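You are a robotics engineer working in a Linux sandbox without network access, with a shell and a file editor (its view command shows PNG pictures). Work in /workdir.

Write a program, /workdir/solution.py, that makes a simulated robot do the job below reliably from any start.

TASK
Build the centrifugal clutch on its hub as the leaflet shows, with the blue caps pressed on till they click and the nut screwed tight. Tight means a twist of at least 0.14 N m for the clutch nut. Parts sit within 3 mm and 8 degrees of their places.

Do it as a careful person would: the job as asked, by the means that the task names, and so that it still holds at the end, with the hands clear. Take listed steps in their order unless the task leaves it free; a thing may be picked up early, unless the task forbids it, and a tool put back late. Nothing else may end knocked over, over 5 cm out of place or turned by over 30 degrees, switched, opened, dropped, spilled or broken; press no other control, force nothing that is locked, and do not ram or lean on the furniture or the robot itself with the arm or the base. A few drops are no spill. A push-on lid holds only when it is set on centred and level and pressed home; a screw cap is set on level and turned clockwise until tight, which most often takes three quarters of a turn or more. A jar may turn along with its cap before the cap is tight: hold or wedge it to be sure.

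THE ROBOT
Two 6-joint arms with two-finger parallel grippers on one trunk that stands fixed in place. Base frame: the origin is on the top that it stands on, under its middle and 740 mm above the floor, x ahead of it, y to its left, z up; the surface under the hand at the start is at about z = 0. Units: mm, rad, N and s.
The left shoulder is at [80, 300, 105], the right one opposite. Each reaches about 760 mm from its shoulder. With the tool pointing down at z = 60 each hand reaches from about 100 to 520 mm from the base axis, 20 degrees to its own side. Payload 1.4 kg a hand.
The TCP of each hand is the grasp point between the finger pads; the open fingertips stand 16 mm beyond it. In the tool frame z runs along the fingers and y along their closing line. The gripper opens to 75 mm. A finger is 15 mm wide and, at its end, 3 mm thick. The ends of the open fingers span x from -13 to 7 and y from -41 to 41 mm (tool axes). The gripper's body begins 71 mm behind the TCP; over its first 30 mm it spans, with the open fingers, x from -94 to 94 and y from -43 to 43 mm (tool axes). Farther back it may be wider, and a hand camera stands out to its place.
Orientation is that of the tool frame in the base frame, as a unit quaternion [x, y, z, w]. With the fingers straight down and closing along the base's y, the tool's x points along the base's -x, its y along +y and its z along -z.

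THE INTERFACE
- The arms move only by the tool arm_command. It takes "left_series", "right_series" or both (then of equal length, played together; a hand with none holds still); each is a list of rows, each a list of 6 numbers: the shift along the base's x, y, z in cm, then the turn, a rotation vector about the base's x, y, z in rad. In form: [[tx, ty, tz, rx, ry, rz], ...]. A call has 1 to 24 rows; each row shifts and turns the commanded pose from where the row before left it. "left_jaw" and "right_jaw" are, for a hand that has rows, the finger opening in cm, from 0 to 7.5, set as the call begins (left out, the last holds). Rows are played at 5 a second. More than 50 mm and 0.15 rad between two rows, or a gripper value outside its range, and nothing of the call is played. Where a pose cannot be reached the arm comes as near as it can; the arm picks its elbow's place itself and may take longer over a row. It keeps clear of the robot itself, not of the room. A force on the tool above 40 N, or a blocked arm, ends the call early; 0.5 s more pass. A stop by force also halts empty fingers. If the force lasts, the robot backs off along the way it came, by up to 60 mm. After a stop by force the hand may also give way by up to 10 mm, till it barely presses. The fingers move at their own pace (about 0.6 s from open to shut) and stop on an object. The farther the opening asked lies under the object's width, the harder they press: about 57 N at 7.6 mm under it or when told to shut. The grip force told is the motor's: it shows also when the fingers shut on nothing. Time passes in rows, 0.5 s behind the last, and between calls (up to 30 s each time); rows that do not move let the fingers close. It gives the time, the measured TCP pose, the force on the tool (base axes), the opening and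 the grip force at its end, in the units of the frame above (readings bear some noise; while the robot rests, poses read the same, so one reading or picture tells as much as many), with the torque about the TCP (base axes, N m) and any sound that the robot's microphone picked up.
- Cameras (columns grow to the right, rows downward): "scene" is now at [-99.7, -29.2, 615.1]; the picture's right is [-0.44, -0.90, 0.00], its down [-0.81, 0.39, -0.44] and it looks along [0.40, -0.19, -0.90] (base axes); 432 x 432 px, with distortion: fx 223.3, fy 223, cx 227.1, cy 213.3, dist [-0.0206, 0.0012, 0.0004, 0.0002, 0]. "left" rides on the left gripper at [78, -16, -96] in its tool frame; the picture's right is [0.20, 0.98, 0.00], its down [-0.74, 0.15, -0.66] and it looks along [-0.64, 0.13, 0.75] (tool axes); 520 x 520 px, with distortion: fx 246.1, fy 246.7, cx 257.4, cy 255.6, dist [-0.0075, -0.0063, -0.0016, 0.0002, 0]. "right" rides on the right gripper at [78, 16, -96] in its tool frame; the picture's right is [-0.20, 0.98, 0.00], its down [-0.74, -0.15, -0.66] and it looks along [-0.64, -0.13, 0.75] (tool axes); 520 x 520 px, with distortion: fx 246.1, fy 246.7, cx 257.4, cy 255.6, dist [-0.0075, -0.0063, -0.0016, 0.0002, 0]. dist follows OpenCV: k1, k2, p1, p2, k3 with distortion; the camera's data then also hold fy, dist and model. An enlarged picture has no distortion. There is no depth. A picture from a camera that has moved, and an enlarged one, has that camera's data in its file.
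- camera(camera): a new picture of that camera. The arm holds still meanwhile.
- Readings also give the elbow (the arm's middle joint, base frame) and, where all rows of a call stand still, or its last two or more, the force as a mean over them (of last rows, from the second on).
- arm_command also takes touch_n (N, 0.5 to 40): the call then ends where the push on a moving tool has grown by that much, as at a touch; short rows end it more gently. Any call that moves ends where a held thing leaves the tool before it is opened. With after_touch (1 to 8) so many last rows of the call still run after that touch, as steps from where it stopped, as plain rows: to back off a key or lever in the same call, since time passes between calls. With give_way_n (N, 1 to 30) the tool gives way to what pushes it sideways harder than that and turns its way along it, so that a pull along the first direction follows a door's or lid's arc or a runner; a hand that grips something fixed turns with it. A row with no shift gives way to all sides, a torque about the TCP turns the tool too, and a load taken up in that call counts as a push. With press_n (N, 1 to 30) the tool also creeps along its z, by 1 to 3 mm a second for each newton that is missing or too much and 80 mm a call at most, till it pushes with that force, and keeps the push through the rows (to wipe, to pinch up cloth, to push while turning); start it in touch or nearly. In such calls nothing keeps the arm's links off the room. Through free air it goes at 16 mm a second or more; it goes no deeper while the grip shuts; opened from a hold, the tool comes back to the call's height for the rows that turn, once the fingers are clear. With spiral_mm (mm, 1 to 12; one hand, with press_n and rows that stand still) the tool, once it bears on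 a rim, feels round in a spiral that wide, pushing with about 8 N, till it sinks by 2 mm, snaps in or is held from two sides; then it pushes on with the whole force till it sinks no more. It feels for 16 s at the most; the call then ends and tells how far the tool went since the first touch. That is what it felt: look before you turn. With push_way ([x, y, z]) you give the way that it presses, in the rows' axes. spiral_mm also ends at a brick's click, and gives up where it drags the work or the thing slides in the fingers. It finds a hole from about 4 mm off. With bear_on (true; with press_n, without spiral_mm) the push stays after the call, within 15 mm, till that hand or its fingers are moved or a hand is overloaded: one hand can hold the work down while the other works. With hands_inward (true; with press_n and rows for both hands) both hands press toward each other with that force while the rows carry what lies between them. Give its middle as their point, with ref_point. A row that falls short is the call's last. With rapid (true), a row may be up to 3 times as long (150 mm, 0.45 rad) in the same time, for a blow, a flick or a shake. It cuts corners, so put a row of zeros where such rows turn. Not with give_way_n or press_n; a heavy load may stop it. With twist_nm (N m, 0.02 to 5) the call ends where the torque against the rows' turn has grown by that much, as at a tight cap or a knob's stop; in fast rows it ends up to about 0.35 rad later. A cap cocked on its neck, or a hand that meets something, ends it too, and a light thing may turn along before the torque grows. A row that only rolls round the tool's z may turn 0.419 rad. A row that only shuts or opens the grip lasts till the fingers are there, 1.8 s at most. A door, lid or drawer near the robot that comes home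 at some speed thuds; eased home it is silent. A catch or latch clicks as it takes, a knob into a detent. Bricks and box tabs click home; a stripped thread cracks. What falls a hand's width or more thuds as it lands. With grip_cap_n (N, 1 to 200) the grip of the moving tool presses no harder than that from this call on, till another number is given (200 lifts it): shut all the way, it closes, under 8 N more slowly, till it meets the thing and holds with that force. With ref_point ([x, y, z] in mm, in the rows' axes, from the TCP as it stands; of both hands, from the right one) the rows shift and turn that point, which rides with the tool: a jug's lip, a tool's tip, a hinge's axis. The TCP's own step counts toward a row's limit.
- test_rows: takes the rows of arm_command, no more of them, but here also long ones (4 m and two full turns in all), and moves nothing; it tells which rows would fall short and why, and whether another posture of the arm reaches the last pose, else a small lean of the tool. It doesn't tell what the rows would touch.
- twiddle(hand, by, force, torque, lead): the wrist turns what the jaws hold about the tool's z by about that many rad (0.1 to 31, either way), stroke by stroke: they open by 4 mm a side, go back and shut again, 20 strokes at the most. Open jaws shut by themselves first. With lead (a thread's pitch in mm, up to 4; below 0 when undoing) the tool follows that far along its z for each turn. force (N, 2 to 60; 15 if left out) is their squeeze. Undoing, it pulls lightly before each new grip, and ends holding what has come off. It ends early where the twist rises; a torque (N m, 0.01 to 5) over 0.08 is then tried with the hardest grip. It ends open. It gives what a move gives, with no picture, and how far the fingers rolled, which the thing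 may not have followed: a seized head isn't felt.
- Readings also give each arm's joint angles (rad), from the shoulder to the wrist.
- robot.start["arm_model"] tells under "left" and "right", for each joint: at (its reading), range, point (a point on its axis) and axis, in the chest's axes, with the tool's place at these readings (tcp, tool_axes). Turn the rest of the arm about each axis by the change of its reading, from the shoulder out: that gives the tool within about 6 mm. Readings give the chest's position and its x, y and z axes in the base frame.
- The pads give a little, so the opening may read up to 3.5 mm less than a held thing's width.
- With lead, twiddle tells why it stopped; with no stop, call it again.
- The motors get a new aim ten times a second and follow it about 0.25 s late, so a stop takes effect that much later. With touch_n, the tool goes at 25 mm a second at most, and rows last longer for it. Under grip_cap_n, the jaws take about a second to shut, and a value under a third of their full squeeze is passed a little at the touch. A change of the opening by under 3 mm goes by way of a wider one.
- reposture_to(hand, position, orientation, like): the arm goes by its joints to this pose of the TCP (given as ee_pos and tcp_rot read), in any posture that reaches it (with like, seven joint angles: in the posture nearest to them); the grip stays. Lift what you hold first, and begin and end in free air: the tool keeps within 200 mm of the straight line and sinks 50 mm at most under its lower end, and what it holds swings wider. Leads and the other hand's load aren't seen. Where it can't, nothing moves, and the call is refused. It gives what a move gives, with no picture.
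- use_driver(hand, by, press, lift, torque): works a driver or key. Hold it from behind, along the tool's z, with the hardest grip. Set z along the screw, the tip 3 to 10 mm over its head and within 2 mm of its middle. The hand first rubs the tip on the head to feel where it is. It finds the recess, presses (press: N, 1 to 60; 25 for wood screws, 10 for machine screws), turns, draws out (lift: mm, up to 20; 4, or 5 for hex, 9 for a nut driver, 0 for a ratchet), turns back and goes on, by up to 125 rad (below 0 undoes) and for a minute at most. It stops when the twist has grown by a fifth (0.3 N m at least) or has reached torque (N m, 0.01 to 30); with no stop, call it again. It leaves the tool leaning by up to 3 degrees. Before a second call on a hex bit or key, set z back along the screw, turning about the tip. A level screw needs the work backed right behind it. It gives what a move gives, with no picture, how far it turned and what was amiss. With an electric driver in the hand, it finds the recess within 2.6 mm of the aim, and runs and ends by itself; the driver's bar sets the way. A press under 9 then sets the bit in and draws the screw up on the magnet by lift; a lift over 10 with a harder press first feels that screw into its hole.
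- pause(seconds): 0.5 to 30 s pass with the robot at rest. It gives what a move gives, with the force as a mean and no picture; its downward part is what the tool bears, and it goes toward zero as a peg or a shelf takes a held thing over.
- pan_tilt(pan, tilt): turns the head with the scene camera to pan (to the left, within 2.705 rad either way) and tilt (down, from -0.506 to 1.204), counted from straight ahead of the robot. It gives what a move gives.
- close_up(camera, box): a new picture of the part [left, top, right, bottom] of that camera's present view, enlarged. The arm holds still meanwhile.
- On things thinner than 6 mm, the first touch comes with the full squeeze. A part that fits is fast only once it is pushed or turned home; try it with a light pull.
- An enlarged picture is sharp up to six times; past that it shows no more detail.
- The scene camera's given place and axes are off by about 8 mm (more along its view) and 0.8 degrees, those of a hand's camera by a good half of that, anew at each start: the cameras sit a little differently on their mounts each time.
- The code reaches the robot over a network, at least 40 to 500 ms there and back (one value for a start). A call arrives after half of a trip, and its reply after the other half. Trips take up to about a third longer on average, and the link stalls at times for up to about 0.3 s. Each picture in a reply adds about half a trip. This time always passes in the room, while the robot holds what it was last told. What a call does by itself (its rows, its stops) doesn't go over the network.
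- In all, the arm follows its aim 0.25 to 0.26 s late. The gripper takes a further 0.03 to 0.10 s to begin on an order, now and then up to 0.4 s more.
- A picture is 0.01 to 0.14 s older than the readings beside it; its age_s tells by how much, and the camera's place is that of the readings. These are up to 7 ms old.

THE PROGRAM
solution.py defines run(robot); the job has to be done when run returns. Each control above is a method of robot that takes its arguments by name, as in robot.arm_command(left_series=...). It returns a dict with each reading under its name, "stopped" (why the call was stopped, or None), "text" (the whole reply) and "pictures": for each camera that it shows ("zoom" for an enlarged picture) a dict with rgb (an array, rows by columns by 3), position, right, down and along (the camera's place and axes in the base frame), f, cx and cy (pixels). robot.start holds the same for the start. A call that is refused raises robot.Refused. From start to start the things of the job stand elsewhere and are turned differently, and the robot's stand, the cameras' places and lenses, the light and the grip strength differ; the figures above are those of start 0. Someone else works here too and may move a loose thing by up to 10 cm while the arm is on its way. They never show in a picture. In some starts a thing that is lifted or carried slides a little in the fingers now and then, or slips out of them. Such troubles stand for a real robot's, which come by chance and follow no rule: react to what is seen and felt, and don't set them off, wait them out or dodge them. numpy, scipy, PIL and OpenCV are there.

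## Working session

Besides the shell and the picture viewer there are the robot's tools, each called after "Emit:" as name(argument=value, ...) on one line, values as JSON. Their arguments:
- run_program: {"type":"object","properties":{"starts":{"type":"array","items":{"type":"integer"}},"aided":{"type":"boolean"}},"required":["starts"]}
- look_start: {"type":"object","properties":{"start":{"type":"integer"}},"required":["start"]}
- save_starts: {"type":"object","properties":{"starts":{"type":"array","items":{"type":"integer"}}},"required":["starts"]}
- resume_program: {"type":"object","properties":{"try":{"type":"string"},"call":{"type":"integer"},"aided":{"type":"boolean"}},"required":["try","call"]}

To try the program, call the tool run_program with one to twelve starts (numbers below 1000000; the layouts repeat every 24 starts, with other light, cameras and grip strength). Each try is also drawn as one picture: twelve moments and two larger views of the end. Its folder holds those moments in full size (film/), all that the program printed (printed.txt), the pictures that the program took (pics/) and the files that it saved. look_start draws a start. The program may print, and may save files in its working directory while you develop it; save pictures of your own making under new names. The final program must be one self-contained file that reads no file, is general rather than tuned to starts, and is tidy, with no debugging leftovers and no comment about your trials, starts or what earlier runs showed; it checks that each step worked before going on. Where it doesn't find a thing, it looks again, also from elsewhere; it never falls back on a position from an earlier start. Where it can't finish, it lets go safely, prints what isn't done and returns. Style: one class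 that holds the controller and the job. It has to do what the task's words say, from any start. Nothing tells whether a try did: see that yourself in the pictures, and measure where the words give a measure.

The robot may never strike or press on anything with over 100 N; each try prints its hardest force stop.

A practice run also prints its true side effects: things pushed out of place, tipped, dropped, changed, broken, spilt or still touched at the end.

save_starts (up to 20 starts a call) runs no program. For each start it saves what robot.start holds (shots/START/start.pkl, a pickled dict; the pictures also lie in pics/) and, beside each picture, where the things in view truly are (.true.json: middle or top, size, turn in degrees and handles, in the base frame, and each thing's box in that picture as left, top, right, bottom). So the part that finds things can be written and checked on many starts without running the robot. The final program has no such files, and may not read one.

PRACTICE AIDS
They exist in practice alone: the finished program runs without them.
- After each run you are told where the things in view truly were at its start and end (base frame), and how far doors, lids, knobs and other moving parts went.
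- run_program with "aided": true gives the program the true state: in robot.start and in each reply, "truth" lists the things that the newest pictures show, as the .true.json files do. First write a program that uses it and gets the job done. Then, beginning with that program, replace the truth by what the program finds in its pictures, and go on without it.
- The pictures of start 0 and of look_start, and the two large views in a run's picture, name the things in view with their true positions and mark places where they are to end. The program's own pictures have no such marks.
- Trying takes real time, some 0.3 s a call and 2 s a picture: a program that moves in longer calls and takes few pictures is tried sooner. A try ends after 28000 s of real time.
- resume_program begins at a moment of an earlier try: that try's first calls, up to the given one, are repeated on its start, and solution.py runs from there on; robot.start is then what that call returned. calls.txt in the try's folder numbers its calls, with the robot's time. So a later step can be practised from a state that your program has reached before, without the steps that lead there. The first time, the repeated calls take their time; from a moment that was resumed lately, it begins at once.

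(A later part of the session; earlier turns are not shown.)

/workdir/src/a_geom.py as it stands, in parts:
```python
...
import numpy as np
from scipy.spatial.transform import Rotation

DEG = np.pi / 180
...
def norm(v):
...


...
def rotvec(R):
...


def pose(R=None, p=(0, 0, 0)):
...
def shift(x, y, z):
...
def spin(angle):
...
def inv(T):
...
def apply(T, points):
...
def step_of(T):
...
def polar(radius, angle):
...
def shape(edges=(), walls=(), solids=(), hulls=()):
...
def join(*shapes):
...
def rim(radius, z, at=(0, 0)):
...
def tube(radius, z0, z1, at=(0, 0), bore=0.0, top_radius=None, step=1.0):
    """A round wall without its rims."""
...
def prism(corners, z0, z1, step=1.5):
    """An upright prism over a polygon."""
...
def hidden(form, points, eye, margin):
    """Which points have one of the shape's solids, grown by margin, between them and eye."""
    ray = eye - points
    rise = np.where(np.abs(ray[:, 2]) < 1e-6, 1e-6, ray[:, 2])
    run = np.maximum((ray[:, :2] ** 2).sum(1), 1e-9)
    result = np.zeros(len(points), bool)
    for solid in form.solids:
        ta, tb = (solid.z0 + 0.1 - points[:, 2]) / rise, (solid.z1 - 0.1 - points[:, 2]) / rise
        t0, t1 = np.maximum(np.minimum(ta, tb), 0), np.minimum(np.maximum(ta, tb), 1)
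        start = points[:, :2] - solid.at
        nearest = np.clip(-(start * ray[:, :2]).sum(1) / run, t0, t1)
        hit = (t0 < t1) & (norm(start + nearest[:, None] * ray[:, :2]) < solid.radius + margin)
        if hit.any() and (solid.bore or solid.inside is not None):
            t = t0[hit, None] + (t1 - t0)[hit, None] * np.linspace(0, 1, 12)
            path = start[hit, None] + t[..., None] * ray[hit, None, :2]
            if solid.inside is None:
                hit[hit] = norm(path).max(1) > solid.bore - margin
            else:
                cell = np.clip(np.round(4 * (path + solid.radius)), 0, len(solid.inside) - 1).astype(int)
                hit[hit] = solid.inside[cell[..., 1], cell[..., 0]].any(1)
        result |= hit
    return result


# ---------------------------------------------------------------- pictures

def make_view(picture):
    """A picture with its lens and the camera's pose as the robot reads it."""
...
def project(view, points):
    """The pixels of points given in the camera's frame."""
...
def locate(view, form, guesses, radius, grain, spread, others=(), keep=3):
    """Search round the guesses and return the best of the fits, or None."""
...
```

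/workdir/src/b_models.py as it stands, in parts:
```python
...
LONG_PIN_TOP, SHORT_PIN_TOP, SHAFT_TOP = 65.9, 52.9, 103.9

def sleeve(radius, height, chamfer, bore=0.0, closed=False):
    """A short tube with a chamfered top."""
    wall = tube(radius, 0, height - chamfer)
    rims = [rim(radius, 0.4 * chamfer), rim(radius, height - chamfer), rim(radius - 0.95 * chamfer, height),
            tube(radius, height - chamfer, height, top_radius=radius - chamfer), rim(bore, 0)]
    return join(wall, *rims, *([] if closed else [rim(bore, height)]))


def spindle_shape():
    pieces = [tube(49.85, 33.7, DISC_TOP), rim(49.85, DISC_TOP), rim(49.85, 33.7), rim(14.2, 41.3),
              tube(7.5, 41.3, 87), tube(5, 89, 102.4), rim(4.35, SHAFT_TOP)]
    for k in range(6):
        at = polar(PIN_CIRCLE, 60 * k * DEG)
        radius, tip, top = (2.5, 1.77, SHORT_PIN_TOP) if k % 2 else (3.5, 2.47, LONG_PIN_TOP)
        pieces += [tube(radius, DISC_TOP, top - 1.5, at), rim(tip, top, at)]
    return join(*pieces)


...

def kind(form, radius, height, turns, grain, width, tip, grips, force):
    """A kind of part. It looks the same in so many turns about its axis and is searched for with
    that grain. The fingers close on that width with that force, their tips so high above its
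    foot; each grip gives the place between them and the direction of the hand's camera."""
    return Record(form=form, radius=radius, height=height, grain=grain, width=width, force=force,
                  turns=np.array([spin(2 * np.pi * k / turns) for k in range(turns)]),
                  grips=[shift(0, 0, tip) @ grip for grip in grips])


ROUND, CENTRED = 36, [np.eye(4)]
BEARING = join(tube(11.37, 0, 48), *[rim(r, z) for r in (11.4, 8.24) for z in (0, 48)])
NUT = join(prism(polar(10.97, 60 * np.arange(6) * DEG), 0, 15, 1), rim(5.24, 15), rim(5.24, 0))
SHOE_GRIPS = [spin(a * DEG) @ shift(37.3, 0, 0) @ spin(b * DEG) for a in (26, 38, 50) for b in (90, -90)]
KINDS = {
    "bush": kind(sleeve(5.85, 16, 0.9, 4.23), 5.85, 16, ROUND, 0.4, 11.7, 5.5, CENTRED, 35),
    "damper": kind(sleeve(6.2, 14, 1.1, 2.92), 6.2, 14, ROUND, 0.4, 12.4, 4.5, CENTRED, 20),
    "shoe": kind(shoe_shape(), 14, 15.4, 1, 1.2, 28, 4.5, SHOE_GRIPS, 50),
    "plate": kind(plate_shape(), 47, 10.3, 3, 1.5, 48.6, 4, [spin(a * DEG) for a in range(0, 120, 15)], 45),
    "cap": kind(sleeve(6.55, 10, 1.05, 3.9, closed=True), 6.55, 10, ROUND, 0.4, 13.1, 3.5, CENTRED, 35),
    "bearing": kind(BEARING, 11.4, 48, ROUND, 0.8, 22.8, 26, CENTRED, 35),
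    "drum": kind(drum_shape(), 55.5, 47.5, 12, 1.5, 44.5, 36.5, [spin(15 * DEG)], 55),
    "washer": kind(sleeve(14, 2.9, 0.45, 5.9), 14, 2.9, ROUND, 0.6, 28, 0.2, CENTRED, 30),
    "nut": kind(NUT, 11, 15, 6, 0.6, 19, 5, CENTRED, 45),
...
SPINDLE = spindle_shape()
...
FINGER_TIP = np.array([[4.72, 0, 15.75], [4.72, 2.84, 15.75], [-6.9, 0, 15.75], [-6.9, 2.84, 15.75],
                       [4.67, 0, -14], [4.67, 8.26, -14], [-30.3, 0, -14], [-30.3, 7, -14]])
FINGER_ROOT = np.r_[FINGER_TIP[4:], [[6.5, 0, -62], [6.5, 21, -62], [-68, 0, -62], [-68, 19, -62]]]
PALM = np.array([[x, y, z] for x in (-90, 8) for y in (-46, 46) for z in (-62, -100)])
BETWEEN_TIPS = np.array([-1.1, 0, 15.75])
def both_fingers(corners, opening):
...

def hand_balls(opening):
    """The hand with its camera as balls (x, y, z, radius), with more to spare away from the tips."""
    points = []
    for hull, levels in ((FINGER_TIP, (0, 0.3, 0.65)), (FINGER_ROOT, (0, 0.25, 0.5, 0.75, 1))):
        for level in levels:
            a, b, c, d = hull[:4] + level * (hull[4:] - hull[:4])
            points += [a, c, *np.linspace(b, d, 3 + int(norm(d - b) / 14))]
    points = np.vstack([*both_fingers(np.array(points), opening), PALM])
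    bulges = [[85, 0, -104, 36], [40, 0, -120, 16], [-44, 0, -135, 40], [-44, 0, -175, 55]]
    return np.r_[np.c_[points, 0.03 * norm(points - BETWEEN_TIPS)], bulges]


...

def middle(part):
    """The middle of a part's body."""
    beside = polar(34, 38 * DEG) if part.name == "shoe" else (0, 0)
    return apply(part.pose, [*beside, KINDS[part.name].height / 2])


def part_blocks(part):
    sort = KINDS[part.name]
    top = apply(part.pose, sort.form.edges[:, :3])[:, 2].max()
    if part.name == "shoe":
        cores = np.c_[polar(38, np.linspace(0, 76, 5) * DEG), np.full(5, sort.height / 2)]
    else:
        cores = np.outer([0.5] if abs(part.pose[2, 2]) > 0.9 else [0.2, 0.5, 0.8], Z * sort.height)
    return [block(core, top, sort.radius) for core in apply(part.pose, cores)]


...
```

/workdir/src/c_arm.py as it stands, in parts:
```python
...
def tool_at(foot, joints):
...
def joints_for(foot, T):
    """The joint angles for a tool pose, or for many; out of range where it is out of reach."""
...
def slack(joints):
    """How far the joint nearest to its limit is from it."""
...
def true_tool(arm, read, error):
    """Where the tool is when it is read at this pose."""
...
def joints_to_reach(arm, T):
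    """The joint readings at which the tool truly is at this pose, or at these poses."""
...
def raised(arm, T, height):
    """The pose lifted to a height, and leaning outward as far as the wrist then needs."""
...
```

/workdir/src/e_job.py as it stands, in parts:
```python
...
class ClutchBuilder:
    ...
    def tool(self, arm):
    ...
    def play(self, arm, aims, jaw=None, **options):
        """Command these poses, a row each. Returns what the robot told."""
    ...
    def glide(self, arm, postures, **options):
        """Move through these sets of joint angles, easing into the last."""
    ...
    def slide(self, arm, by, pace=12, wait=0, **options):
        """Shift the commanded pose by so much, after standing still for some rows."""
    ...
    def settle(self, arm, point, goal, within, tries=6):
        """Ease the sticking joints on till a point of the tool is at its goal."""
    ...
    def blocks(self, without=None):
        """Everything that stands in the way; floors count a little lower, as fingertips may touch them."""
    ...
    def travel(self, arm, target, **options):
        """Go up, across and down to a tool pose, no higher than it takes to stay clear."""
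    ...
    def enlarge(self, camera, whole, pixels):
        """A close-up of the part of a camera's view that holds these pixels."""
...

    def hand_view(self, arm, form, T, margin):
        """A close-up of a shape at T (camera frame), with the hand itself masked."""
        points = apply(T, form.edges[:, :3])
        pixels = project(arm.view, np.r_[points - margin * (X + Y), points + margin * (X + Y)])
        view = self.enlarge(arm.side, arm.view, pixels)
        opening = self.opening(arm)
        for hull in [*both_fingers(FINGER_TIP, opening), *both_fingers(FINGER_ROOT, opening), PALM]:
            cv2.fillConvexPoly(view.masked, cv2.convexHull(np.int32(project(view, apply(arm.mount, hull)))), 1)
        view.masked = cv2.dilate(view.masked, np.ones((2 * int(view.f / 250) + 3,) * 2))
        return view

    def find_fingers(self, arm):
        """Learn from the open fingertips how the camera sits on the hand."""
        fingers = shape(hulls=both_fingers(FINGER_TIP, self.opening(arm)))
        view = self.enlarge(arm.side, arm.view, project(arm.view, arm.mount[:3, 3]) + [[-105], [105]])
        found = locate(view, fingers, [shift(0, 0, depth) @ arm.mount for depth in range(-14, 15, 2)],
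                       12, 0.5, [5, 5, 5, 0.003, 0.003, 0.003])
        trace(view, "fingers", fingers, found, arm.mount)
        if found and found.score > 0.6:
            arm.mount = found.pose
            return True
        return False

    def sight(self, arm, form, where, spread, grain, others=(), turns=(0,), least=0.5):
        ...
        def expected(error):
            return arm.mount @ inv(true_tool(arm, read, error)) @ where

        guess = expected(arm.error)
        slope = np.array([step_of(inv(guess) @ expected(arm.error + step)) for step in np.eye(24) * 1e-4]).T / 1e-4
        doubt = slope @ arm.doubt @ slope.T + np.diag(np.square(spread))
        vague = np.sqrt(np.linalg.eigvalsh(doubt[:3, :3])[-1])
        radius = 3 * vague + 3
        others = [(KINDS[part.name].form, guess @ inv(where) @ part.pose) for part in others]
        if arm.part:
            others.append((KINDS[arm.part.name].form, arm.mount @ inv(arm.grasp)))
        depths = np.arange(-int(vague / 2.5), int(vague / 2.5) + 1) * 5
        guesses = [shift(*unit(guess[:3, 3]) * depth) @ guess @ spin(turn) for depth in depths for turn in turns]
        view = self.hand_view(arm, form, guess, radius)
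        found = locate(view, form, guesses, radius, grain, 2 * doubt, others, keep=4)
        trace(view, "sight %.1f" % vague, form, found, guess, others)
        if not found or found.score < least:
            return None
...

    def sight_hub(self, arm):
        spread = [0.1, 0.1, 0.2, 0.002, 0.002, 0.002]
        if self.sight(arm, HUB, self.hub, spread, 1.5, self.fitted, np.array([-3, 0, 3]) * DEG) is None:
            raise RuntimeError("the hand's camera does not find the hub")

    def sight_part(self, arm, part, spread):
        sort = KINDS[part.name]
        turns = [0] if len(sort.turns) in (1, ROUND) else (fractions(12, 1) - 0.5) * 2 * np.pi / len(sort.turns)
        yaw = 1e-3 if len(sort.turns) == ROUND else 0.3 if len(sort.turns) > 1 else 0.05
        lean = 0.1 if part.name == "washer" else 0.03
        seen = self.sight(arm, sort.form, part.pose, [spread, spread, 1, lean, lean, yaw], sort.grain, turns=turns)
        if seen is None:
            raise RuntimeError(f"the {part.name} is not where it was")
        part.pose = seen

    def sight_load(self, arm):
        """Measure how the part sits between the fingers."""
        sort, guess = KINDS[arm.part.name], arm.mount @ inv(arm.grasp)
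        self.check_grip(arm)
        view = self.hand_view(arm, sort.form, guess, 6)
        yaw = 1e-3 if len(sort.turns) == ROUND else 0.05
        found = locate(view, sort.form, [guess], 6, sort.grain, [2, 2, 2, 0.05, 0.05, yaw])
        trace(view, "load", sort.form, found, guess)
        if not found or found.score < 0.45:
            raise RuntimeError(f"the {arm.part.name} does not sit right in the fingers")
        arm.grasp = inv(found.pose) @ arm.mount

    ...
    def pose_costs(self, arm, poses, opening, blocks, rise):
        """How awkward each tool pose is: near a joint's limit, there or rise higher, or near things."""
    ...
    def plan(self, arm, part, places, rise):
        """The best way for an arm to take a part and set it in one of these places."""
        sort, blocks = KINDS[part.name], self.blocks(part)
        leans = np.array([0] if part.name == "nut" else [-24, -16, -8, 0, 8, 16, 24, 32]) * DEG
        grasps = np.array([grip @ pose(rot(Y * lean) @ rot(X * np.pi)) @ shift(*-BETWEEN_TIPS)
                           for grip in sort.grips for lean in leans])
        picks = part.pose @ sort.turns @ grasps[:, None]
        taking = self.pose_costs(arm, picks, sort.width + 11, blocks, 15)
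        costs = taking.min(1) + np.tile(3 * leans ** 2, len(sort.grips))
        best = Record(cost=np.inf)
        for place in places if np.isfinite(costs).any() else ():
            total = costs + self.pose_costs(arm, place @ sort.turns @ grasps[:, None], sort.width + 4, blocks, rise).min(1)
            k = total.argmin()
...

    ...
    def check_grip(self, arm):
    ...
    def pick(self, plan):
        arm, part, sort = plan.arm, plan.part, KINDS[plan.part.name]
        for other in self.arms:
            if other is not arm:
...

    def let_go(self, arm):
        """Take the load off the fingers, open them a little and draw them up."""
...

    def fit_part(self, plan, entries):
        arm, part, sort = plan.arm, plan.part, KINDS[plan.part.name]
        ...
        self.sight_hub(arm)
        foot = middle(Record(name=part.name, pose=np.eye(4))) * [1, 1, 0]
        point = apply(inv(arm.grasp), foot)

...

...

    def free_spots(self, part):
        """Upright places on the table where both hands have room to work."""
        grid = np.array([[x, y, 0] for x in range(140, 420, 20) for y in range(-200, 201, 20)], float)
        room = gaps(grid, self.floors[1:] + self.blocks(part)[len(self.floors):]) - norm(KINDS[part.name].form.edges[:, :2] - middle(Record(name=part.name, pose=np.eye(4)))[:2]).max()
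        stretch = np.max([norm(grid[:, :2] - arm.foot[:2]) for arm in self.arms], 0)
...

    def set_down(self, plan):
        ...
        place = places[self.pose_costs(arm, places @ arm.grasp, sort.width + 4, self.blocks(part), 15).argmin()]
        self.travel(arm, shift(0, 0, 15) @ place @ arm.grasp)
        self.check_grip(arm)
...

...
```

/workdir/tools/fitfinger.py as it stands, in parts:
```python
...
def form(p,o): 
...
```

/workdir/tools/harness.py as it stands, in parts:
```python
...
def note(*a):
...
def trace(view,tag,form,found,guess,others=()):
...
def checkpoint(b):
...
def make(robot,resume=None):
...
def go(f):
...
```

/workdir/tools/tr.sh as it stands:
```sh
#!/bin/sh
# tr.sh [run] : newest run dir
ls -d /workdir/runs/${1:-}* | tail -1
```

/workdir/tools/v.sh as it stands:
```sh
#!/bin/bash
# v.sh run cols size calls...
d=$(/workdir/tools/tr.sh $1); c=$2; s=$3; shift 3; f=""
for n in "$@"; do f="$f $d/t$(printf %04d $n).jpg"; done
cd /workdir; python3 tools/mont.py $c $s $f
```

View /workdir/view/m.png

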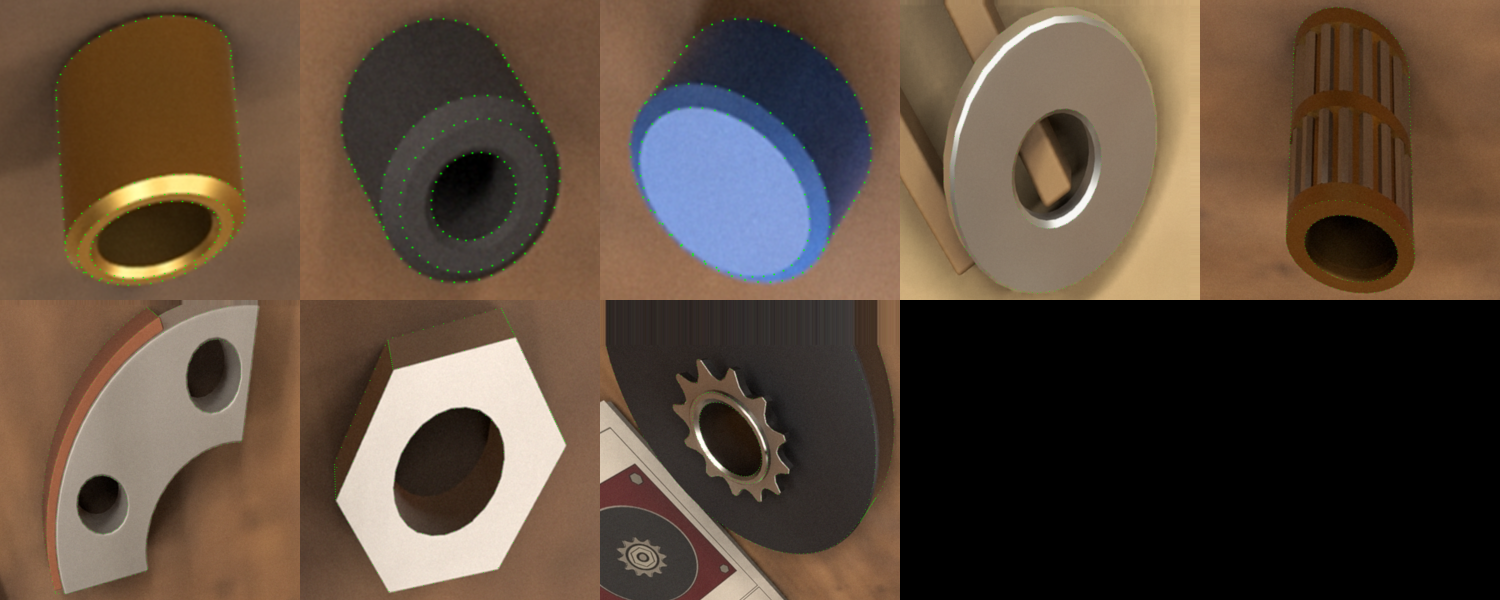

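```bash
cd /workdir; cat > tools/ed.py <<'E'
def edit(f,*pairs):
    s=open(f).read()
    for a,b in zip(pairs[::2],pairs[1::2]):
        if isinstance(a,tuple):
            assert s.count(a[0])==1,(s.count(a[0]),a[0]); i=s.index(a[0]); j=s.index(a[1],i+1) if a[1] else len(s); s=s[:i]+b+s[j:]
        else:
            assert s.count(a)==1,(s.count(a),a); s=s.replace(a,b)
    open(f,'w').write(s)
E
python3 - <<'E'
import sys; sys.path.insert(0,'tools')
from ed import edit
edit('src/a_geom.py',"from scipy.spatial.transform","from scipy.spatial import ConvexHull\nfrom scipy.spatial.transform",
"""        result |= hit
    return result
""","""        result |= hit
    for hull in form.hulls if margin > 0 else ():
        faces = ConvexHull(hull).equations
        outside, rate = points @ faces[:, :3].T + faces[:, 3] - margin, ray @ faces[:, :3].T + 1e-9
        result |= np.where(rate < 0, -outside / rate, 0).max(1) < np.where(rate > 0, -outside / rate, 1).min(1)
    return result
""")
edit('src/b_models.py',("def sleeve","def spindle_shape"),'''def sleeve(radius, height, chamfer, face, foot, bore, closed=False):
    """A short tube, chamfered to this radius at its top face, and by so much at its foot."""
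    rims = [rim(radius, foot), rim(radius, height - chamfer), rim(face, height), rim(bore, 0)]
    return join(tube(radius, 0, height - chamfer), tube(radius, height - chamfer, height, top_radius=face),
                *rims, *([] if closed else [rim(bore, height)]))


''',"sleeve(5.85, 16, 0.9, 4.23), 5.85, 16, ROUND, 0.4, 11.7","BUSH, 6, 16, ROUND, 0.4, 12",
"sleeve(6.2, 14, 1.1, 2.92), 6.2, 14, ROUND, 0.4, 12.4","DAMPER, 6, 13.6, ROUND, 0.4, 12",
"sleeve(6.55, 10, 1.05, 3.9, closed=True), 6.55, 10, ROUND, 0.4, 13.1","CAP, 6.6, 10, ROUND, 0.4, 13.2",
"sleeve(14, 2.9, 0.45, 5.9)","WASHER",
("BEARING = ","SHOE_GRIPS ="),'''BUSH = sleeve(6.0, 16.15, 1.0, 5.19, 0.7, 4.33)
DAMPER = sleeve(6.02, 13.55, 0.85, 4.93, 1.1, 2.83)
CAP = sleeve(6.64, 10.03, 1.1, 5.66, 0, 3.9, closed=True)
WASHER = sleeve(13.97, 2.94, 0.55, 13.56, 0.2, 6.0)
BEARING = join(tube(11.43, 0, 48.1), *[rim(r, z) for r in (11.52, 8.3) for z in (0, 48.1)])
NUT = join(prism(polar(11.07, 60 * np.arange(6) * DEG), 0, 15, 1), rim(5.25, 15), rim(5.25, 0))
''',
("def middle","def part_blocks"),'''def middle(part):
    sort = KINDS[part.name]
    return apply(part.pose, sort.foot + Z * sort.height / 2)


''',
"grips, force):","grips, force, foot=(0, 0)):","force=force,\n                  turns","force=force,\n                  foot=np.r_[foot, 0], turns","SHOE_GRIPS, 50)","SHOE_GRIPS, 50, polar(34, 38 * DEG))")
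edit('src/e_job.py',("    def hand_view","    def find_fingers"),'''    def hand_view(self, arm, form, T, margin):
        """A close-up of a shape at T (camera frame)."""
        points = apply(T, form.edges[:, :3])
        pixels = project(arm.view, np.r_[points - margin * (X + Y), points + margin * (X + Y)])
        return self.enlarge(arm.side, arm.view, pixels)

    def hand(self, arm):
        """The shape of the hand and its pose before its own camera."""
        opening = self.opening(arm)
        return shape(hulls=[*both_fingers(FINGER_TIP, opening), *both_fingers(FINGER_ROOT, opening), PALM]), arm.mount

''',
"        others = [(KINDS[part.name].form, guess @ inv(where) @ part.pose) for part in others]\n",
"        others = [(other, guess @ inv(where) @ T) for other, T in others] + [self.hand(arm)]\n",
"1.5, self.fitted, np","1.5, self.built()[1:], np",
"    def sight_hub(self, arm):",'''    def built(self):
        return [(SPINDLE, self.hub)] + [(KINDS[part.name].form, part.pose) for part in self.fitted]

    def sight_hub(self, arm):''',
"sort.grain, turns=turns)","sort.grain, self.built(), turns)",
'''[2, 2, 2, 0.05, 0.05, yaw])
        trace(view, "load", sort.form, found, guess)''','''[2, 2, 2, 0.03, 0.03, yaw], [self.hand(arm)])
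        trace(view, "load", sort.form, found, guess, [self.hand(arm)])''',
("    def fit_part","    def free_spots"),'''    def best_turn(self, arm, place, rise):
        """Of the turns in which the held part suits a place, the easiest for the arm."""
        sort = KINDS[arm.part.name]
        places = place @ sort.turns
        return places[self.pose_costs(arm, places @ arm.grasp, sort.width + 4, self.blocks(arm.part), rise).argmin()]

    def load_foot(self, arm):
        """The middle of the held part's foot, in the tool frame."""
        return apply(inv(arm.grasp), KINDS[arm.part.name].foot)

    def lower_to(self, arm, height, beyond, within):
        """Lower the held part to a height; where it catches, ease it round under a light push."""
        point = self.load_foot(arm)
        self.slide(arm, (height - beyond - apply(true_tool(arm, arm.aim, arm.error), point)[2]) * Z, 5)
        for radius in (2.5, 5, None):
            note("lowered", height, apply(self.tool(arm), point)[2], step_of(inv(self.dbg) @ self.tool(arm) @ inv(arm.grasp)), self.reading[arm.side + "_ft_force"], self.opening(arm))
            if apply(self.tool(arm), point)[2] < height + within:
                return True
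            if radius:
                circle = [shift(*polar(radius, angle), 0) @ arm.aim for angle in np.arange(12) * np.pi / 4]
                self.play(arm, circle + [arm.aim])
        return False

    def hover(self, arm, seat, height):
        """Hold the part level and right above its seat, with its foot at a height."""
        above = shift(0, 0, height - seat[2, 3]) @ seat
        for _ in range(3):
            T = above @ arm.grasp
            self.glide(arm, [joints_to_reach(arm, raised(arm, T, z)) for z in np.linspace(self.tool(arm)[2, 3], T[2, 3], 3)])
            self.sight_load(arm)
            self.sight_hub(arm)
            if norm(rotvec(inv(above @ arm.grasp) @ self.tool(arm))) < 0.8 * DEG:
                break
        self.settle(arm, self.load_foot(arm), apply(above, KINDS[arm.part.name].foot), 0.6)
        note("settled", step_of(inv(above) @ self.tool(arm) @ inv(arm.grasp)))

    def fit_part(self, plan, entries):
        arm, part = plan.arm, plan.part
        height = plan.place[2, 3]
        seat = self.dbg = self.best_turn(arm, plan.place, entries[0] + 4 - height)
        self.travel(arm, shift(0, 0, SHAFT_TOP + 14 - height) @ seat @ arm.grasp)
        self.check_grip(arm)
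        self.sight_hub(arm)
        for _ in range(4):
            self.hover(arm, seat, entries[0] + 2.5)
            if part.name == "nut":
                checkpoint(self)
                raise RuntimeError("nut")
            if all(self.lower_to(arm, entry - 4, 6, 0.5) for entry in entries) and self.lower_to(arm, height, 7, 3):
                break
        else:
            raise RuntimeError(f"the {part.name} does not go on")
        if part.name == "cap":
            for k in range(5):
                told = self.slide(arm, -10 * Z, 5)
                note("pressed", step_of(inv(self.dbg) @ self.tool(arm) @ inv(arm.grasp)), self.reading[arm.side + "_ft_force"])
                if "click" in told:
                    break
        self.let_go(arm)
        self.loose = [each for each in self.loose if each is not part]
        part.pose = seat
        self.sight_hub(arm)
        self.sight_part(arm, part, 1)
        note("FITTED", part.name, step_of(inv(seat) @ part.pose))
        part.pose = seat
        self.fitted.append(part)

''',
"middle(Record(name=part.name, pose=np.eye(4)))[:2]","KINDS[part.name].foot[:2]",
"        foot = middle(Record(name=part.name, pose=np.eye(4))) * [1, 1, 0]\n","        foot = KINDS[part.name].foot\n",
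("        arm, part, sort = plan.arm, plan.part, KINDS[plan.part.name]\n        places =","        self.travel(arm, shift(0, 0, 15)"),"        arm, part = plan.arm, plan.part\n        place = self.best_turn(arm, plan.place, 15)\n")
E
cp tools/sol_aided0.py solution.py
```

```text
(no output)
```

Emit:
run_program(starts=[0], aided=true)

```text
start 0: the program ran to its end; ended at 259 s after 173 calls; force stops 0; side effects: cl shoe2 is still touched; picture: runs/017_start0/film.png
truly, at the start (base frame, mm): clutch shoe middle [165.0, -340.0, 8.0], turned -107.0 degrees; clutch shoe middle [434.0, -150.0, 8.0], turned 77.0 degrees; bronze pivot bush middle [255.0, 162.0, 17.0], turned -33.0 degrees; clutch shoe middle [249.0, -364.0, 8.0], turned -4.0 degrees; side plate middle [129.0, -520.0, 6.0], turned 174.0 degrees; needle bearing middle [311.0, -258.0, 24.0], turned 56.0 degrees; sprocket drum middle [451.0, -295.0, 24.0], turned 9.0 degrees; thrust washer middle [313.0, 38.0, 16.0], turned -103.0 degrees; blue retaining cap middle [250.0, 111.0, 14.0], turned -120.0 degrees; blue retaining cap middle [106.0, 170.0, 5.0], turned 134.0 degrees; clutch nut middle [264.0, -263.0, 8.0], turned 19.0 degrees; hand cleaner tin middle [665.0, 270.0, 50.0], turned -100.0 degrees; clutch leaflet middle [629.0, -130.0, 133.0], turned -90.0 degrees; rusty recoil spring middle [570.0, 520.0, 7.0], turned -90.0 degrees; scrap tray middle [170.0, 515.0, 14.0], turned -90.0 degrees; gasket set carton middle [675.0, -630.0, 55.0], turned -94.0 degrees
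truly, at the end (base frame, mm): clutch shoe middle [165.0, -340.0, 8.0], turned -107.0 degrees; clutch shoe middle [434.0, -150.0, 8.0], turned 77.0 degrees; clutch shoe middle [250.0, -365.0, 19.0], turned 4.0 degrees; side plate middle [129.0, -520.0, 6.0], turned 174.0 degrees; needle bearing middle [311.0, -258.0, 24.0], turned 56.0 degrees; sprocket drum middle [451.0, -295.0, 24.0], turned 9.0 degrees; thrust washer middle [313.0, 38.0, 16.0], turned -103.0 degrees; blue retaining cap middle [250.0, 111.0, 14.0], turned -120.0 degrees; blue retaining cap middle [106.0, 170.0, 5.0], turned 134.0 degrees; clutch nut middle [264.0, -263.0, 8.0], turned 19.0 degrees; thick head washer middle [345.0, -743.0, 19.0], turned -90.0 degrees; copper head gasket middle [258.0, -760.0, 18.0], turned -90.0 degrees; thick head washer middle [345.0, -791.0, 19.0], turned -90.0 degrees; clutch leaflet middle [629.0, -130.0, 133.0], turned -90.0 degrees
```

```bash
cd /workdir; grep -v -E "^[0-9]+ (sight [0-9.]+ 0.[789]|CK|pick|load 0.[789])" $(tools/tr.sh)/trace.txt | head -150
```

```text
1 fingers 0.87 208 [-3.6 3.8 6.4 0.0 0.0 -0.0]
2 fingers 0.80 208 [-4.1 -3.5 6.3 -0.2 -0.0 0.1]
2 PLAN bush 0.56
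11 grip 10.30 31.80
23 settled [-0.3 -0.2 -0.1 0.1 0.0 0.4]
24 lowered 61.90 57.01 [-0.2 -0.2 17.9 0.1 0.3 0.5] [0.3 -0.5 -0.3] 10.30
25 lowered 39.10 39.82 [-0.2 0.3 0.7 0.2 0.1 0.4] [2.1 1.3 6.5] 10.30
30 FITTED bush [0.3 -0.1 1.4 -0.0 0.2 -0.0]
30 PLAN bush 0.92
38 grip 10.80 31.50
51 settled [0.2 0.1 -0.7 -0.0 -0.1 -0.1]
52 lowered 61.90 56.51 [0.3 0.4 17.4 0.0 -0.0 -0.1] [0.3 0.7 0.3] 10.80
53 lowered 39.10 39.50 [-0.1 0.0 0.4 0.0 0.2 -0.2] [0.3 -0.2 6.6] 10.80
58 FITTED bush [0.1 -0.2 1.2 -0.1 0.1 0.0]
58 PLAN bush 0.98
67 grip 10.80 29.70
80 settled [0.3 -0.3 0.8 0.4 -0.1 -0.1]
81 lowered 61.90 56.53 [0.3 0.3 17.4 0.5 -0.1 -0.0] [1.1 -0.1 0.9] 10.80
82 lowered 39.10 39.33 [-0.1 -0.2 0.2 -0.1 0.1 0.0] [-1.2 -2.8 2.5] 10.80
87 FITTED bush [0.6 -0.5 1.0 0.0 0.3 0.0]
87 PLAN damper 0.61
95 grip 10.30 25.30
97 load 0.67 84 [-0.6 -0.0 2.4 0.3 -0.0 0.0]
101 load 0.65 84 [0.1 0.0 0.2 0.2 -0.1 0.0]
108 settled [-0.4 -0.3 -0.3 0.2 -0.1 0.2]
109 lowered 48.90 44.79 [-0.1 -0.2 5.7 0.2 -0.1 0.2] [1.0 0.4 0.4] 10.30
110 lowered 39.10 39.20 [-0.0 0.0 0.1 0.2 0.1 0.2] [0.8 2.0 3.9] 10.30
115 sight 1.0 0.68 163 [0.2 -0.3 1.2 -0.2 -0.0 0.0]
115 FITTED damper [0.2 -0.3 1.2 -0.2 -0.0 0.0]
115 PLAN damper 0.64
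123 grip 10.50 21.20
125 load 0.69 86 [-0.5 -0.0 2.5 -0.1 0.2 0.0]
129 load 0.67 86 [0.2 -0.0 0.3 0.1 0.0 0.0]
133 settled [0.3 -0.2 -0.4 0.1 0.3 0.3]
134 lowered 48.90 44.75 [-0.5 0.1 5.7 0.1 0.4 0.3] [-0.6 0.5 0.6] 10.50
135 lowered 39.10 39.66 [-0.9 0.2 0.6 0.1 0.5 0.2] [1.3 1.0 5.2] 10.50
140 sight 1.0 0.65 163 [-0.1 -0.1 0.9 0.0 -0.0 -0.0]
140 FITTED damper [-0.1 -0.1 0.8 0.0 -0.0 -0.0]
140 PLAN damper 0.77
149 grip 10.80 20.40
155 load 0.59 110 [0.3 0.0 0.5 0.4 0.1 -0.0]
157 settled [-0.1 0.5 0.1 0.4 0.5 -0.0]
158 lowered 48.90 44.65 [-0.5 0.1 5.5 0.5 0.4 -0.2] [0.2 -0.5 -0.1] 10.80
159 lowered 39.10 39.37 [-0.6 -0.0 0.3 0.3 0.5 -0.2] [1.5 -0.6 6.2] 10.80
164 sight 1.0 0.52 164 [-0.2 0.2 0.3 -0.0 -0.4 0.0]
164 FITTED damper [-0.2 0.2 0.3 -0.0 -0.4 0.0]
164 PLAN shoe 1.68
171 grip 30.00 43.60
173 load 0.32 320 [-0.2 -2.0 1.4 0.3 0.6 2.4]
173 Traceback (most recent call last):
  File "/workdir/tools/harness.py", line 42, in go
    try: f()
         ~^^
  File "/workdir/src/e_job.py", line 396, in build
    self.fit_next(name, seats, entries)
    ~~~~~~~~~~~~~^^^^^^^^^^^^^^^^^^^^^^
  File "/workdir/src/e_job.py", line 378, in fit_next
    self.pick(plan)
    ~~~~~~~~~^^^^^^
  File "/workdir/src/e_job.py", line 271, in pick
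    self.sight_load(arm)
    ~~~~~~~~~~~~~~~^^^^^
  File "/workdir/src/e_job.py", line 207, in sight_load
    raise RuntimeError(f"the {arm.part.name} does not sit right in the fingers")
RuntimeError: the shoe does not sit right in the fingers

173 END t=154
```

```bash
cd /workdir; grep -E "pick|load" $(tools/tr.sh)/trace.txt | grep -A1 pick | grep -v -e '--'; tools/v.sh 017 3 480 168 173 164
```

```text
10 pick bush [-0.5 -0.7 -0.2 -0.1 -0.0 0.2]
13 load 0.90 75 [0.2 -0.0 1.0 -0.0 -0.2 -0.0]
37 pick bush [0.5 -0.1 -0.1 -0.0 0.3 -0.0]
40 load 0.89 81 [0.3 -0.1 -0.7 -0.2 0.2 0.0]
66 pick bush [0.3 0.6 -0.0 0.2 -0.0 0.1]
69 load 0.89 86 [-0.1 -0.2 -1.6 -0.2 -0.1 -0.0]
94 pick damper [-0.1 -0.1 0.5 0.5 -0.4 0.3]
97 load 0.67 84 [-0.6 -0.0 2.4 0.3 -0.0 0.0]
122 pick damper [-0.4 -0.5 0.2 0.4 -0.1 0.2]
125 load 0.69 86 [-0.5 -0.0 2.5 -0.1 0.2 0.0]
148 pick damper [-0.0 -0.3 -1.5 0.4 0.3 0.2]
151 load 0.72 107 [2.5 -0.1 -2.1 -0.1 0.1 -0.0]
170 pick shoe [-0.3 0.1 0.5 0.3 0.0 0.1]
173 load 0.32 320 [-0.2 -2.0 1.4 0.3 0.6 2.4]
    self.pick(plan)
  File "/workdir/src/e_job.py", line 271, in pick
    self.sight_load(arm)
```

View /workdir/view/m.png

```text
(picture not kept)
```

```bash
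cd /workdir; python3 - <<'E'
import sys; sys.path.insert(0,'tools')
from ed import edit
edit('src/b_models.py',"1.2, 28, 4.5, SHOE_GRIPS","1.2, 30, 4.5, SHOE_GRIPS","shift(37.3, 0, 0)","shift(36.9, 0, 0)",
"def hand_balls",'''def grasps_for(name, leans):
    """The tool's poses in a part's frame for each grip and lean. A pad bridges a shoe's hollow side,
    so there the middle between its slanting edges has to lie on the grip."""
    ahead = 4.4 - 12.6 * leans if name == "shoe" else 0 * leans
    return np.array([grip @ pose(rot(Y * lean) @ rot(X * np.pi), X * offset) @ shift(*-BETWEEN_TIPS)
                     for grip in KINDS[name].grips for lean, offset in zip(leans, ahead)])


def hand_balls''')
edit('src/e_job.py',("        grasps = np.array([grip","        picks ="),"        grasps = grasps_for(part.name, leans)\n",
("        found = locate(view, sort.form, [guess], 6","        trace(view, \"load\""),'''        spread, hand = [2, 2, 2, 0.03, 0.03, yaw], [self.hand(arm)]
        found = locate(view, sort.form, [guess], 7, sort.grain, spread, hand)
        if found and found.score < 0.65:
            pivot = arm.mount @ shift(-2, 0, 10)
            turns = [0] if len(sort.turns) == ROUND else range(-12, 13, 4)
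            guesses = [pivot @ pose(rot(np.array([0, nod, turn]) * DEG)) @ inv(pivot) @ guess
                       for nod in range(-20, 21, 5) for turn in turns]
            again = locate(view, sort.form, guesses, 7, sort.grain, spread, hand, keep=6)
            found = again if again.score > found.score + 0.08 else found
'''))
E
sed -i "s/^def run.*/def run(robot): go(make(robot,('017_start0',164)).build)/" solution.py; cat > tools/sh.sh <<'E'
#!/bin/sh
grep -v -E "^[0-9]+ (sight [0-9.]+ 0.[789]|pick|load 0.[789]|settled|PLAN [a-z]+ [0-2]\.)" $(/workdir/tools/tr.sh $1)/trace.txt | grep -v '^  '
E
chmod +x tools/sh.sh
```

```text
  File "<stdin>", line 23
    '''))
        ^
SyntaxError: unmatched ')'
```

Emit:
resume_program(try="017_start0", call=164, aided=true)

```text
start 0: the program ran to its end; ended at 260 s after 10 calls; force stops 0; side effects: cl shoe2 is still touched; picture: runs/018_start0/film.png
truly, at the start (base frame, mm): clutch shoe middle [165.0, -340.0, 8.0], turned -107.0 degrees; clutch shoe middle [434.0, -150.0, 8.0], turned 77.0 degrees; bronze pivot bush middle [255.0, 162.0, 17.0], turned -33.0 degrees; clutch shoe middle [249.0, -364.0, 8.0], turned -4.0 degrees; side plate middle [129.0, -520.0, 6.0], turned 174.0 degrees; needle bearing middle [311.0, -258.0, 24.0], turned 56.0 degrees; sprocket drum middle [451.0, -295.0, 24.0], turned 9.0 degrees; thrust washer middle [313.0, 38.0, 16.0], turned -103.0 degrees; blue retaining cap middle [250.0, 111.0, 14.0], turned -120.0 degrees; blue retaining cap middle [106.0, 170.0, 5.0], turned 134.0 degrees; clutch nut middle [264.0, -263.0, 8.0], turned 19.0 degrees; hand cleaner tin middle [665.0, 270.0, 50.0], turned -100.0 degrees; clutch leaflet middle [629.0,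 -130.0, 133.0], turned -90.0 degrees; rusty recoil spring middle [570.0, 520.0, 7.0], turned -90.0 degrees; scrap tray middle [170.0, 515.0, 14.0], turned -90.0 degrees; gasket set carton middle [675.0, -630.0, 55.0], turned -94.0 degrees
truly, at the end (base frame, mm): clutch shoe middle [165.0, -340.0, 8.0], turned -107.0 degrees; clutch shoe middle [434.0, -150.0, 8.0], turned 77.0 degrees; clutch shoe middle [249.0, -366.0, 19.0], turned 4.0 degrees; side plate middle [129.0, -520.0, 6.0], turned 174.0 degrees; needle bearing middle [311.0, -258.0, 24.0], turned 56.0 degrees; sprocket drum middle [451.0, -295.0, 24.0], turned 9.0 degrees; thrust washer middle [313.0, 38.0, 16.0], turned -103.0 degrees; blue retaining cap middle [250.0, 111.0, 14.0], turned -120.0 degrees; blue retaining cap middle [106.0, 170.0, 5.0], turned 134.0 degrees; clutch nut middle [264.0, -263.0, 8.0], turned 19.0 degrees; thick head washer middle [345.0, -743.0, 19.0], turned -90.0 degrees; copper head gasket middle [258.0, -760.0, 18.0], turned -90.0 degrees; thick head washer middle [345.0, -791.0, 19.0], turned -90.0 degrees; clutch leaflet middle [629.0, -130.0, 133.0], turned -90.0 degrees
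```

```bash
cd /workdir; tools/sh.sh | head -100
```

```text
164 CK t=123 clock 243.90
172 grip 30.00 42.50
174 load 0.28 313 [-0.2 -2.3 1.5 0.4 0.5 1.8]
174 Traceback (most recent call last):
RuntimeError: the shoe does not sit right in the fingers

174 END t=132
```

```bash
cd /workdir; python3 - <<'E'
import sys; sys.path.insert(0,'tools')
from ed import edit
edit('src/b_models.py',"1.2, 28, 4.5, SHOE_GRIPS","1.2, 30, 4.5, SHOE_GRIPS","shift(37.3, 0, 0)","shift(36.9, 0, 0)",
"def hand_balls",'''def grasps_for(name, leans):
    """The tool's poses in a part's frame for each grip and lean. A pad bridges a shoe's hollow side,
    so there the middle between its slanting edges has to lie on the grip."""
    ahead = 4.4 - 12.6 * leans if name == "shoe" else 0 * leans
    return np.array([grip @ pose(rot(Y * lean) @ rot(X * np.pi), X * offset) @ shift(*-BETWEEN_TIPS)
                     for grip in KINDS[name].grips for lean, offset in zip(leans, ahead)])


def hand_balls''')
edit('src/e_job.py',("        grasps = np.array([grip","        picks ="),"        grasps = grasps_for(part.name, leans)\n",
("        found = locate(view, sort.form, [guess], 6","        trace(view, \"load\""),'''        spread, hand = [2, 2, 2, 0.03, 0.03, yaw], [self.hand(arm)]
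        found = locate(view, sort.form, [guess], 7, sort.grain, spread, hand)
        if found and found.score < 0.65:
            pivot = arm.mount @ shift(-2, 0, 10)
            turns = [0] if len(sort.turns) == ROUND else range(-12, 13, 4)
            guesses = [pivot @ pose(rot(np.array([0, nod, turn]) * DEG)) @ inv(pivot) @ guess
                       for nod in range(-20, 21, 5) for turn in turns]
            again = locate(view, sort.form, guesses, 7, sort.grain, spread, hand, keep=6)
            found = again if again.score > found.score + 0.08 else found
''')
import lib; print('ok')
E
```

```text
ok
```

Emit:
resume_program(try="017_start0", call=164, aided=true)

```text
start 0: the program ran to its end; ended at 336 s after 59 calls; force stops 0; side effects: none; picture: runs/019_start0/film.png
truly, at the start (base frame, mm): clutch shoe middle [165.0, -340.0, 8.0], turned -107.0 degrees; clutch shoe middle [434.0, -150.0, 8.0], turned 77.0 degrees; bronze pivot bush middle [255.0, 162.0, 17.0], turned -33.0 degrees; clutch shoe middle [249.0, -364.0, 8.0], turned -4.0 degrees; side plate middle [129.0, -520.0, 6.0], turned 174.0 degrees; needle bearing middle [311.0, -258.0, 24.0], turned 56.0 degrees; sprocket drum middle [451.0, -295.0, 24.0], turned 9.0 degrees; thrust washer middle [313.0, 38.0, 16.0], turned -103.0 degrees; blue retaining cap middle [250.0, 111.0, 14.0], turned -120.0 degrees; blue retaining cap middle [106.0, 170.0, 5.0], turned 134.0 degrees; clutch nut middle [264.0, -263.0, 8.0], turned 19.0 degrees; hand cleaner tin middle [665.0, 270.0, 50.0], turned -100.0 degrees; clutch leaflet middle [629.0, -130.0, 133.0], turned -90.0 degrees; rusty recoil spring middle [570.0, 520.0, 7.0], turned -90.0 degrees; scrap tray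 middle [170.0, 515.0, 14.0], turned -90.0 degrees; gasket set carton middle [675.0, -630.0, 55.0], turned -94.0 degrees
truly, at the end (base frame, mm): clutch shoe middle [165.0, -340.0, 8.0], turned -107.0 degrees; clutch shoe middle [313.0, -98.0, 47.0], turned 29.0 degrees; clutch shoe middle [280.0, -143.0, 47.0], turned 149.0 degrees; side plate middle [129.0, -520.0, 6.0], turned 174.0 degrees; needle bearing middle [311.0, -258.0, 24.0], turned 56.0 degrees; sprocket drum middle [451.0, -295.0, 24.0], turned 9.0 degrees; thrust washer middle [313.0, 38.0, 16.0], turned -103.0 degrees; blue retaining cap middle [250.0, 111.0, 14.0], turned -120.0 degrees; blue retaining cap middle [106.0, 170.0, 5.0], turned 134.0 degrees; clutch nut middle [264.0, -263.0, 8.0], turned 19.0 degrees; copper head gasket middle [258.0, -760.0, 18.0], turned -90.0 degrees
```

```bash
cd /workdir; tools/sh.sh | head -100
```

```text
164 CK t=1 clock 243.90
164 PLAN shoe 4.00
171 grip 29.70 44.90
185 lowered 51.10 44.46 [0.7 -0.3 5.5 -0.0 0.3 0.2] [0.6 1.1 0.1] 29.70
186 lowered 39.10 41.67 [1.4 -0.1 2.7 -0.3 -0.0 -0.2] [1.8 1.6 6.2] 29.70
191 FITTED shoe [0.6 0.5 -0.2 -0.3 -0.1 -0.9]
191 CK t=35 clock 282.10
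191 PLAN shoe 4.09
198 grip 29.70 45.30
207 lowered 51.10 45.53 [-0.0 0.7 6.5 -0.3 -0.0 0.1] [0.5 -0.7 -0.2] 29.40
208 lowered 39.10 42.86 [0.3 0.8 4.1 -0.6 0.2 -0.1] [0.4 0.7 7.5] 29.40
209 lowered 39.10 41.28 [0.2 1.1 2.6 -0.7 0.4 -0.1] [-3.3 -1.2 4.9] 29.40
214 FITTED shoe [0.7 0.3 -0.2 -0.6 0.2 -0.8]
214 CK t=76 clock 321.00
214 PLAN shoe 4.51
223 grip 0.00 43.40
223 Traceback (most recent call last):
RuntimeError: the shoe is not between the fingers

223 END t=85
```

```bash
cd /workdir; grep -A8 "214 PLAN" $(tools/tr.sh)/trace.txt; tail -8 $(tools/tr.sh)/calls.txt | cut -c1-250; ls $(tools/tr.sh)/film; python3 tools/mont.py 3 480 $(tools/tr.sh)/t0218.jpg $(ls $(tools/tr.sh)/film/* | tail -2)
```

```text
214 PLAN shoe 4.51
216 sight 3.2 0.86 356 [-1.3 3.7 1.1 0.0 0.2 0.6]
218 sight 1.5 0.84 357 [-0.0 -0.0 -0.1 -0.0 0.1 -0.0]
222 pick shoe [-3.0 -0.1 -20.7 0.5 0.1 0.6]
223 grip 0.00 43.40
223 Traceback (most recent call last):
  File "/workdir/tools/harness.py", line 42, in go
    try: f()
         ~^^
216 327.1 s close_up
217 328.5 s arm_command
218 328.9 s close_up
219 330.4 s arm_command
220 331.5 s arm_command
221 332.6 s arm_command
222 333.7 s arm_command
223 335.7 s arm_command
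00_244s.png
01_258s.png
02_258s.png
03_273s.png
04_273s.png
05_288s.png
06_288s.png
07_304s.png
08_304s.png
09_321s.png
10_321s.png
11_336s.png
```

View /workdir/view/m.png

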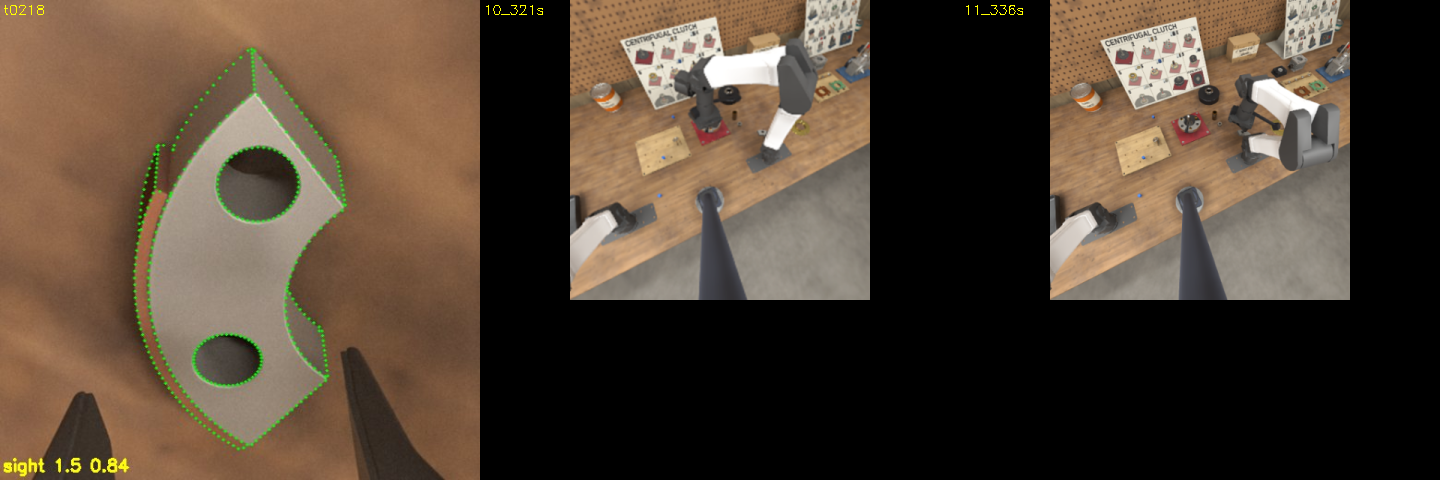

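```bash
cd /workdir; cat > solution.py <<'E'
import sys; sys.path.insert(0,'/workdir/tools')
from sol_aided0 import *
def run(robot):
    b=make(robot); arm=b.arms[1]; OUT=[]
    def f():
        for r,az in [(112,-20),(140,-20),(170,-20),(140,90),(220,90)]:
            for yaw in(-100,-60,0,60,100):
                for lean in(-24,0,24):
                    T=shift(*(arm.foot[:2]+polar(r,az*DEG)),5)@spin((az+yaw+180)*DEG)@pose(rot(Y*lean*DEG)@rot(X*np.pi))@shift(*-BETWEEN_TIPS)
                    q=joints_for(arm.foot,T); up=joints_for(arm.foot,shift(0,0,100)@T)
                    if slack(q)<0: OUT.append((r,az,yaw,lean,T,None)); continue
                    A=[arm.aim]+[tool_at(arm.foot,x) for x in np.linspace(arm.joints,np.clip(up,*JOINT_RANGE),4)[1:]]+[shift(0,0,z)@T for z in(60,40,20,0)]
                    t=robot.test_rows(right_series=[np.r_[(c-a)[:3,3]/10,rotvec(c@inv(a))].tolist() for a,c in zip(A,A[1:])]); OUT.append((r,az,yaw,lean,T,t))
    go(f); pickle.dump(OUT,open('t.pkl','wb'))
E
```

```text
(no output)
```

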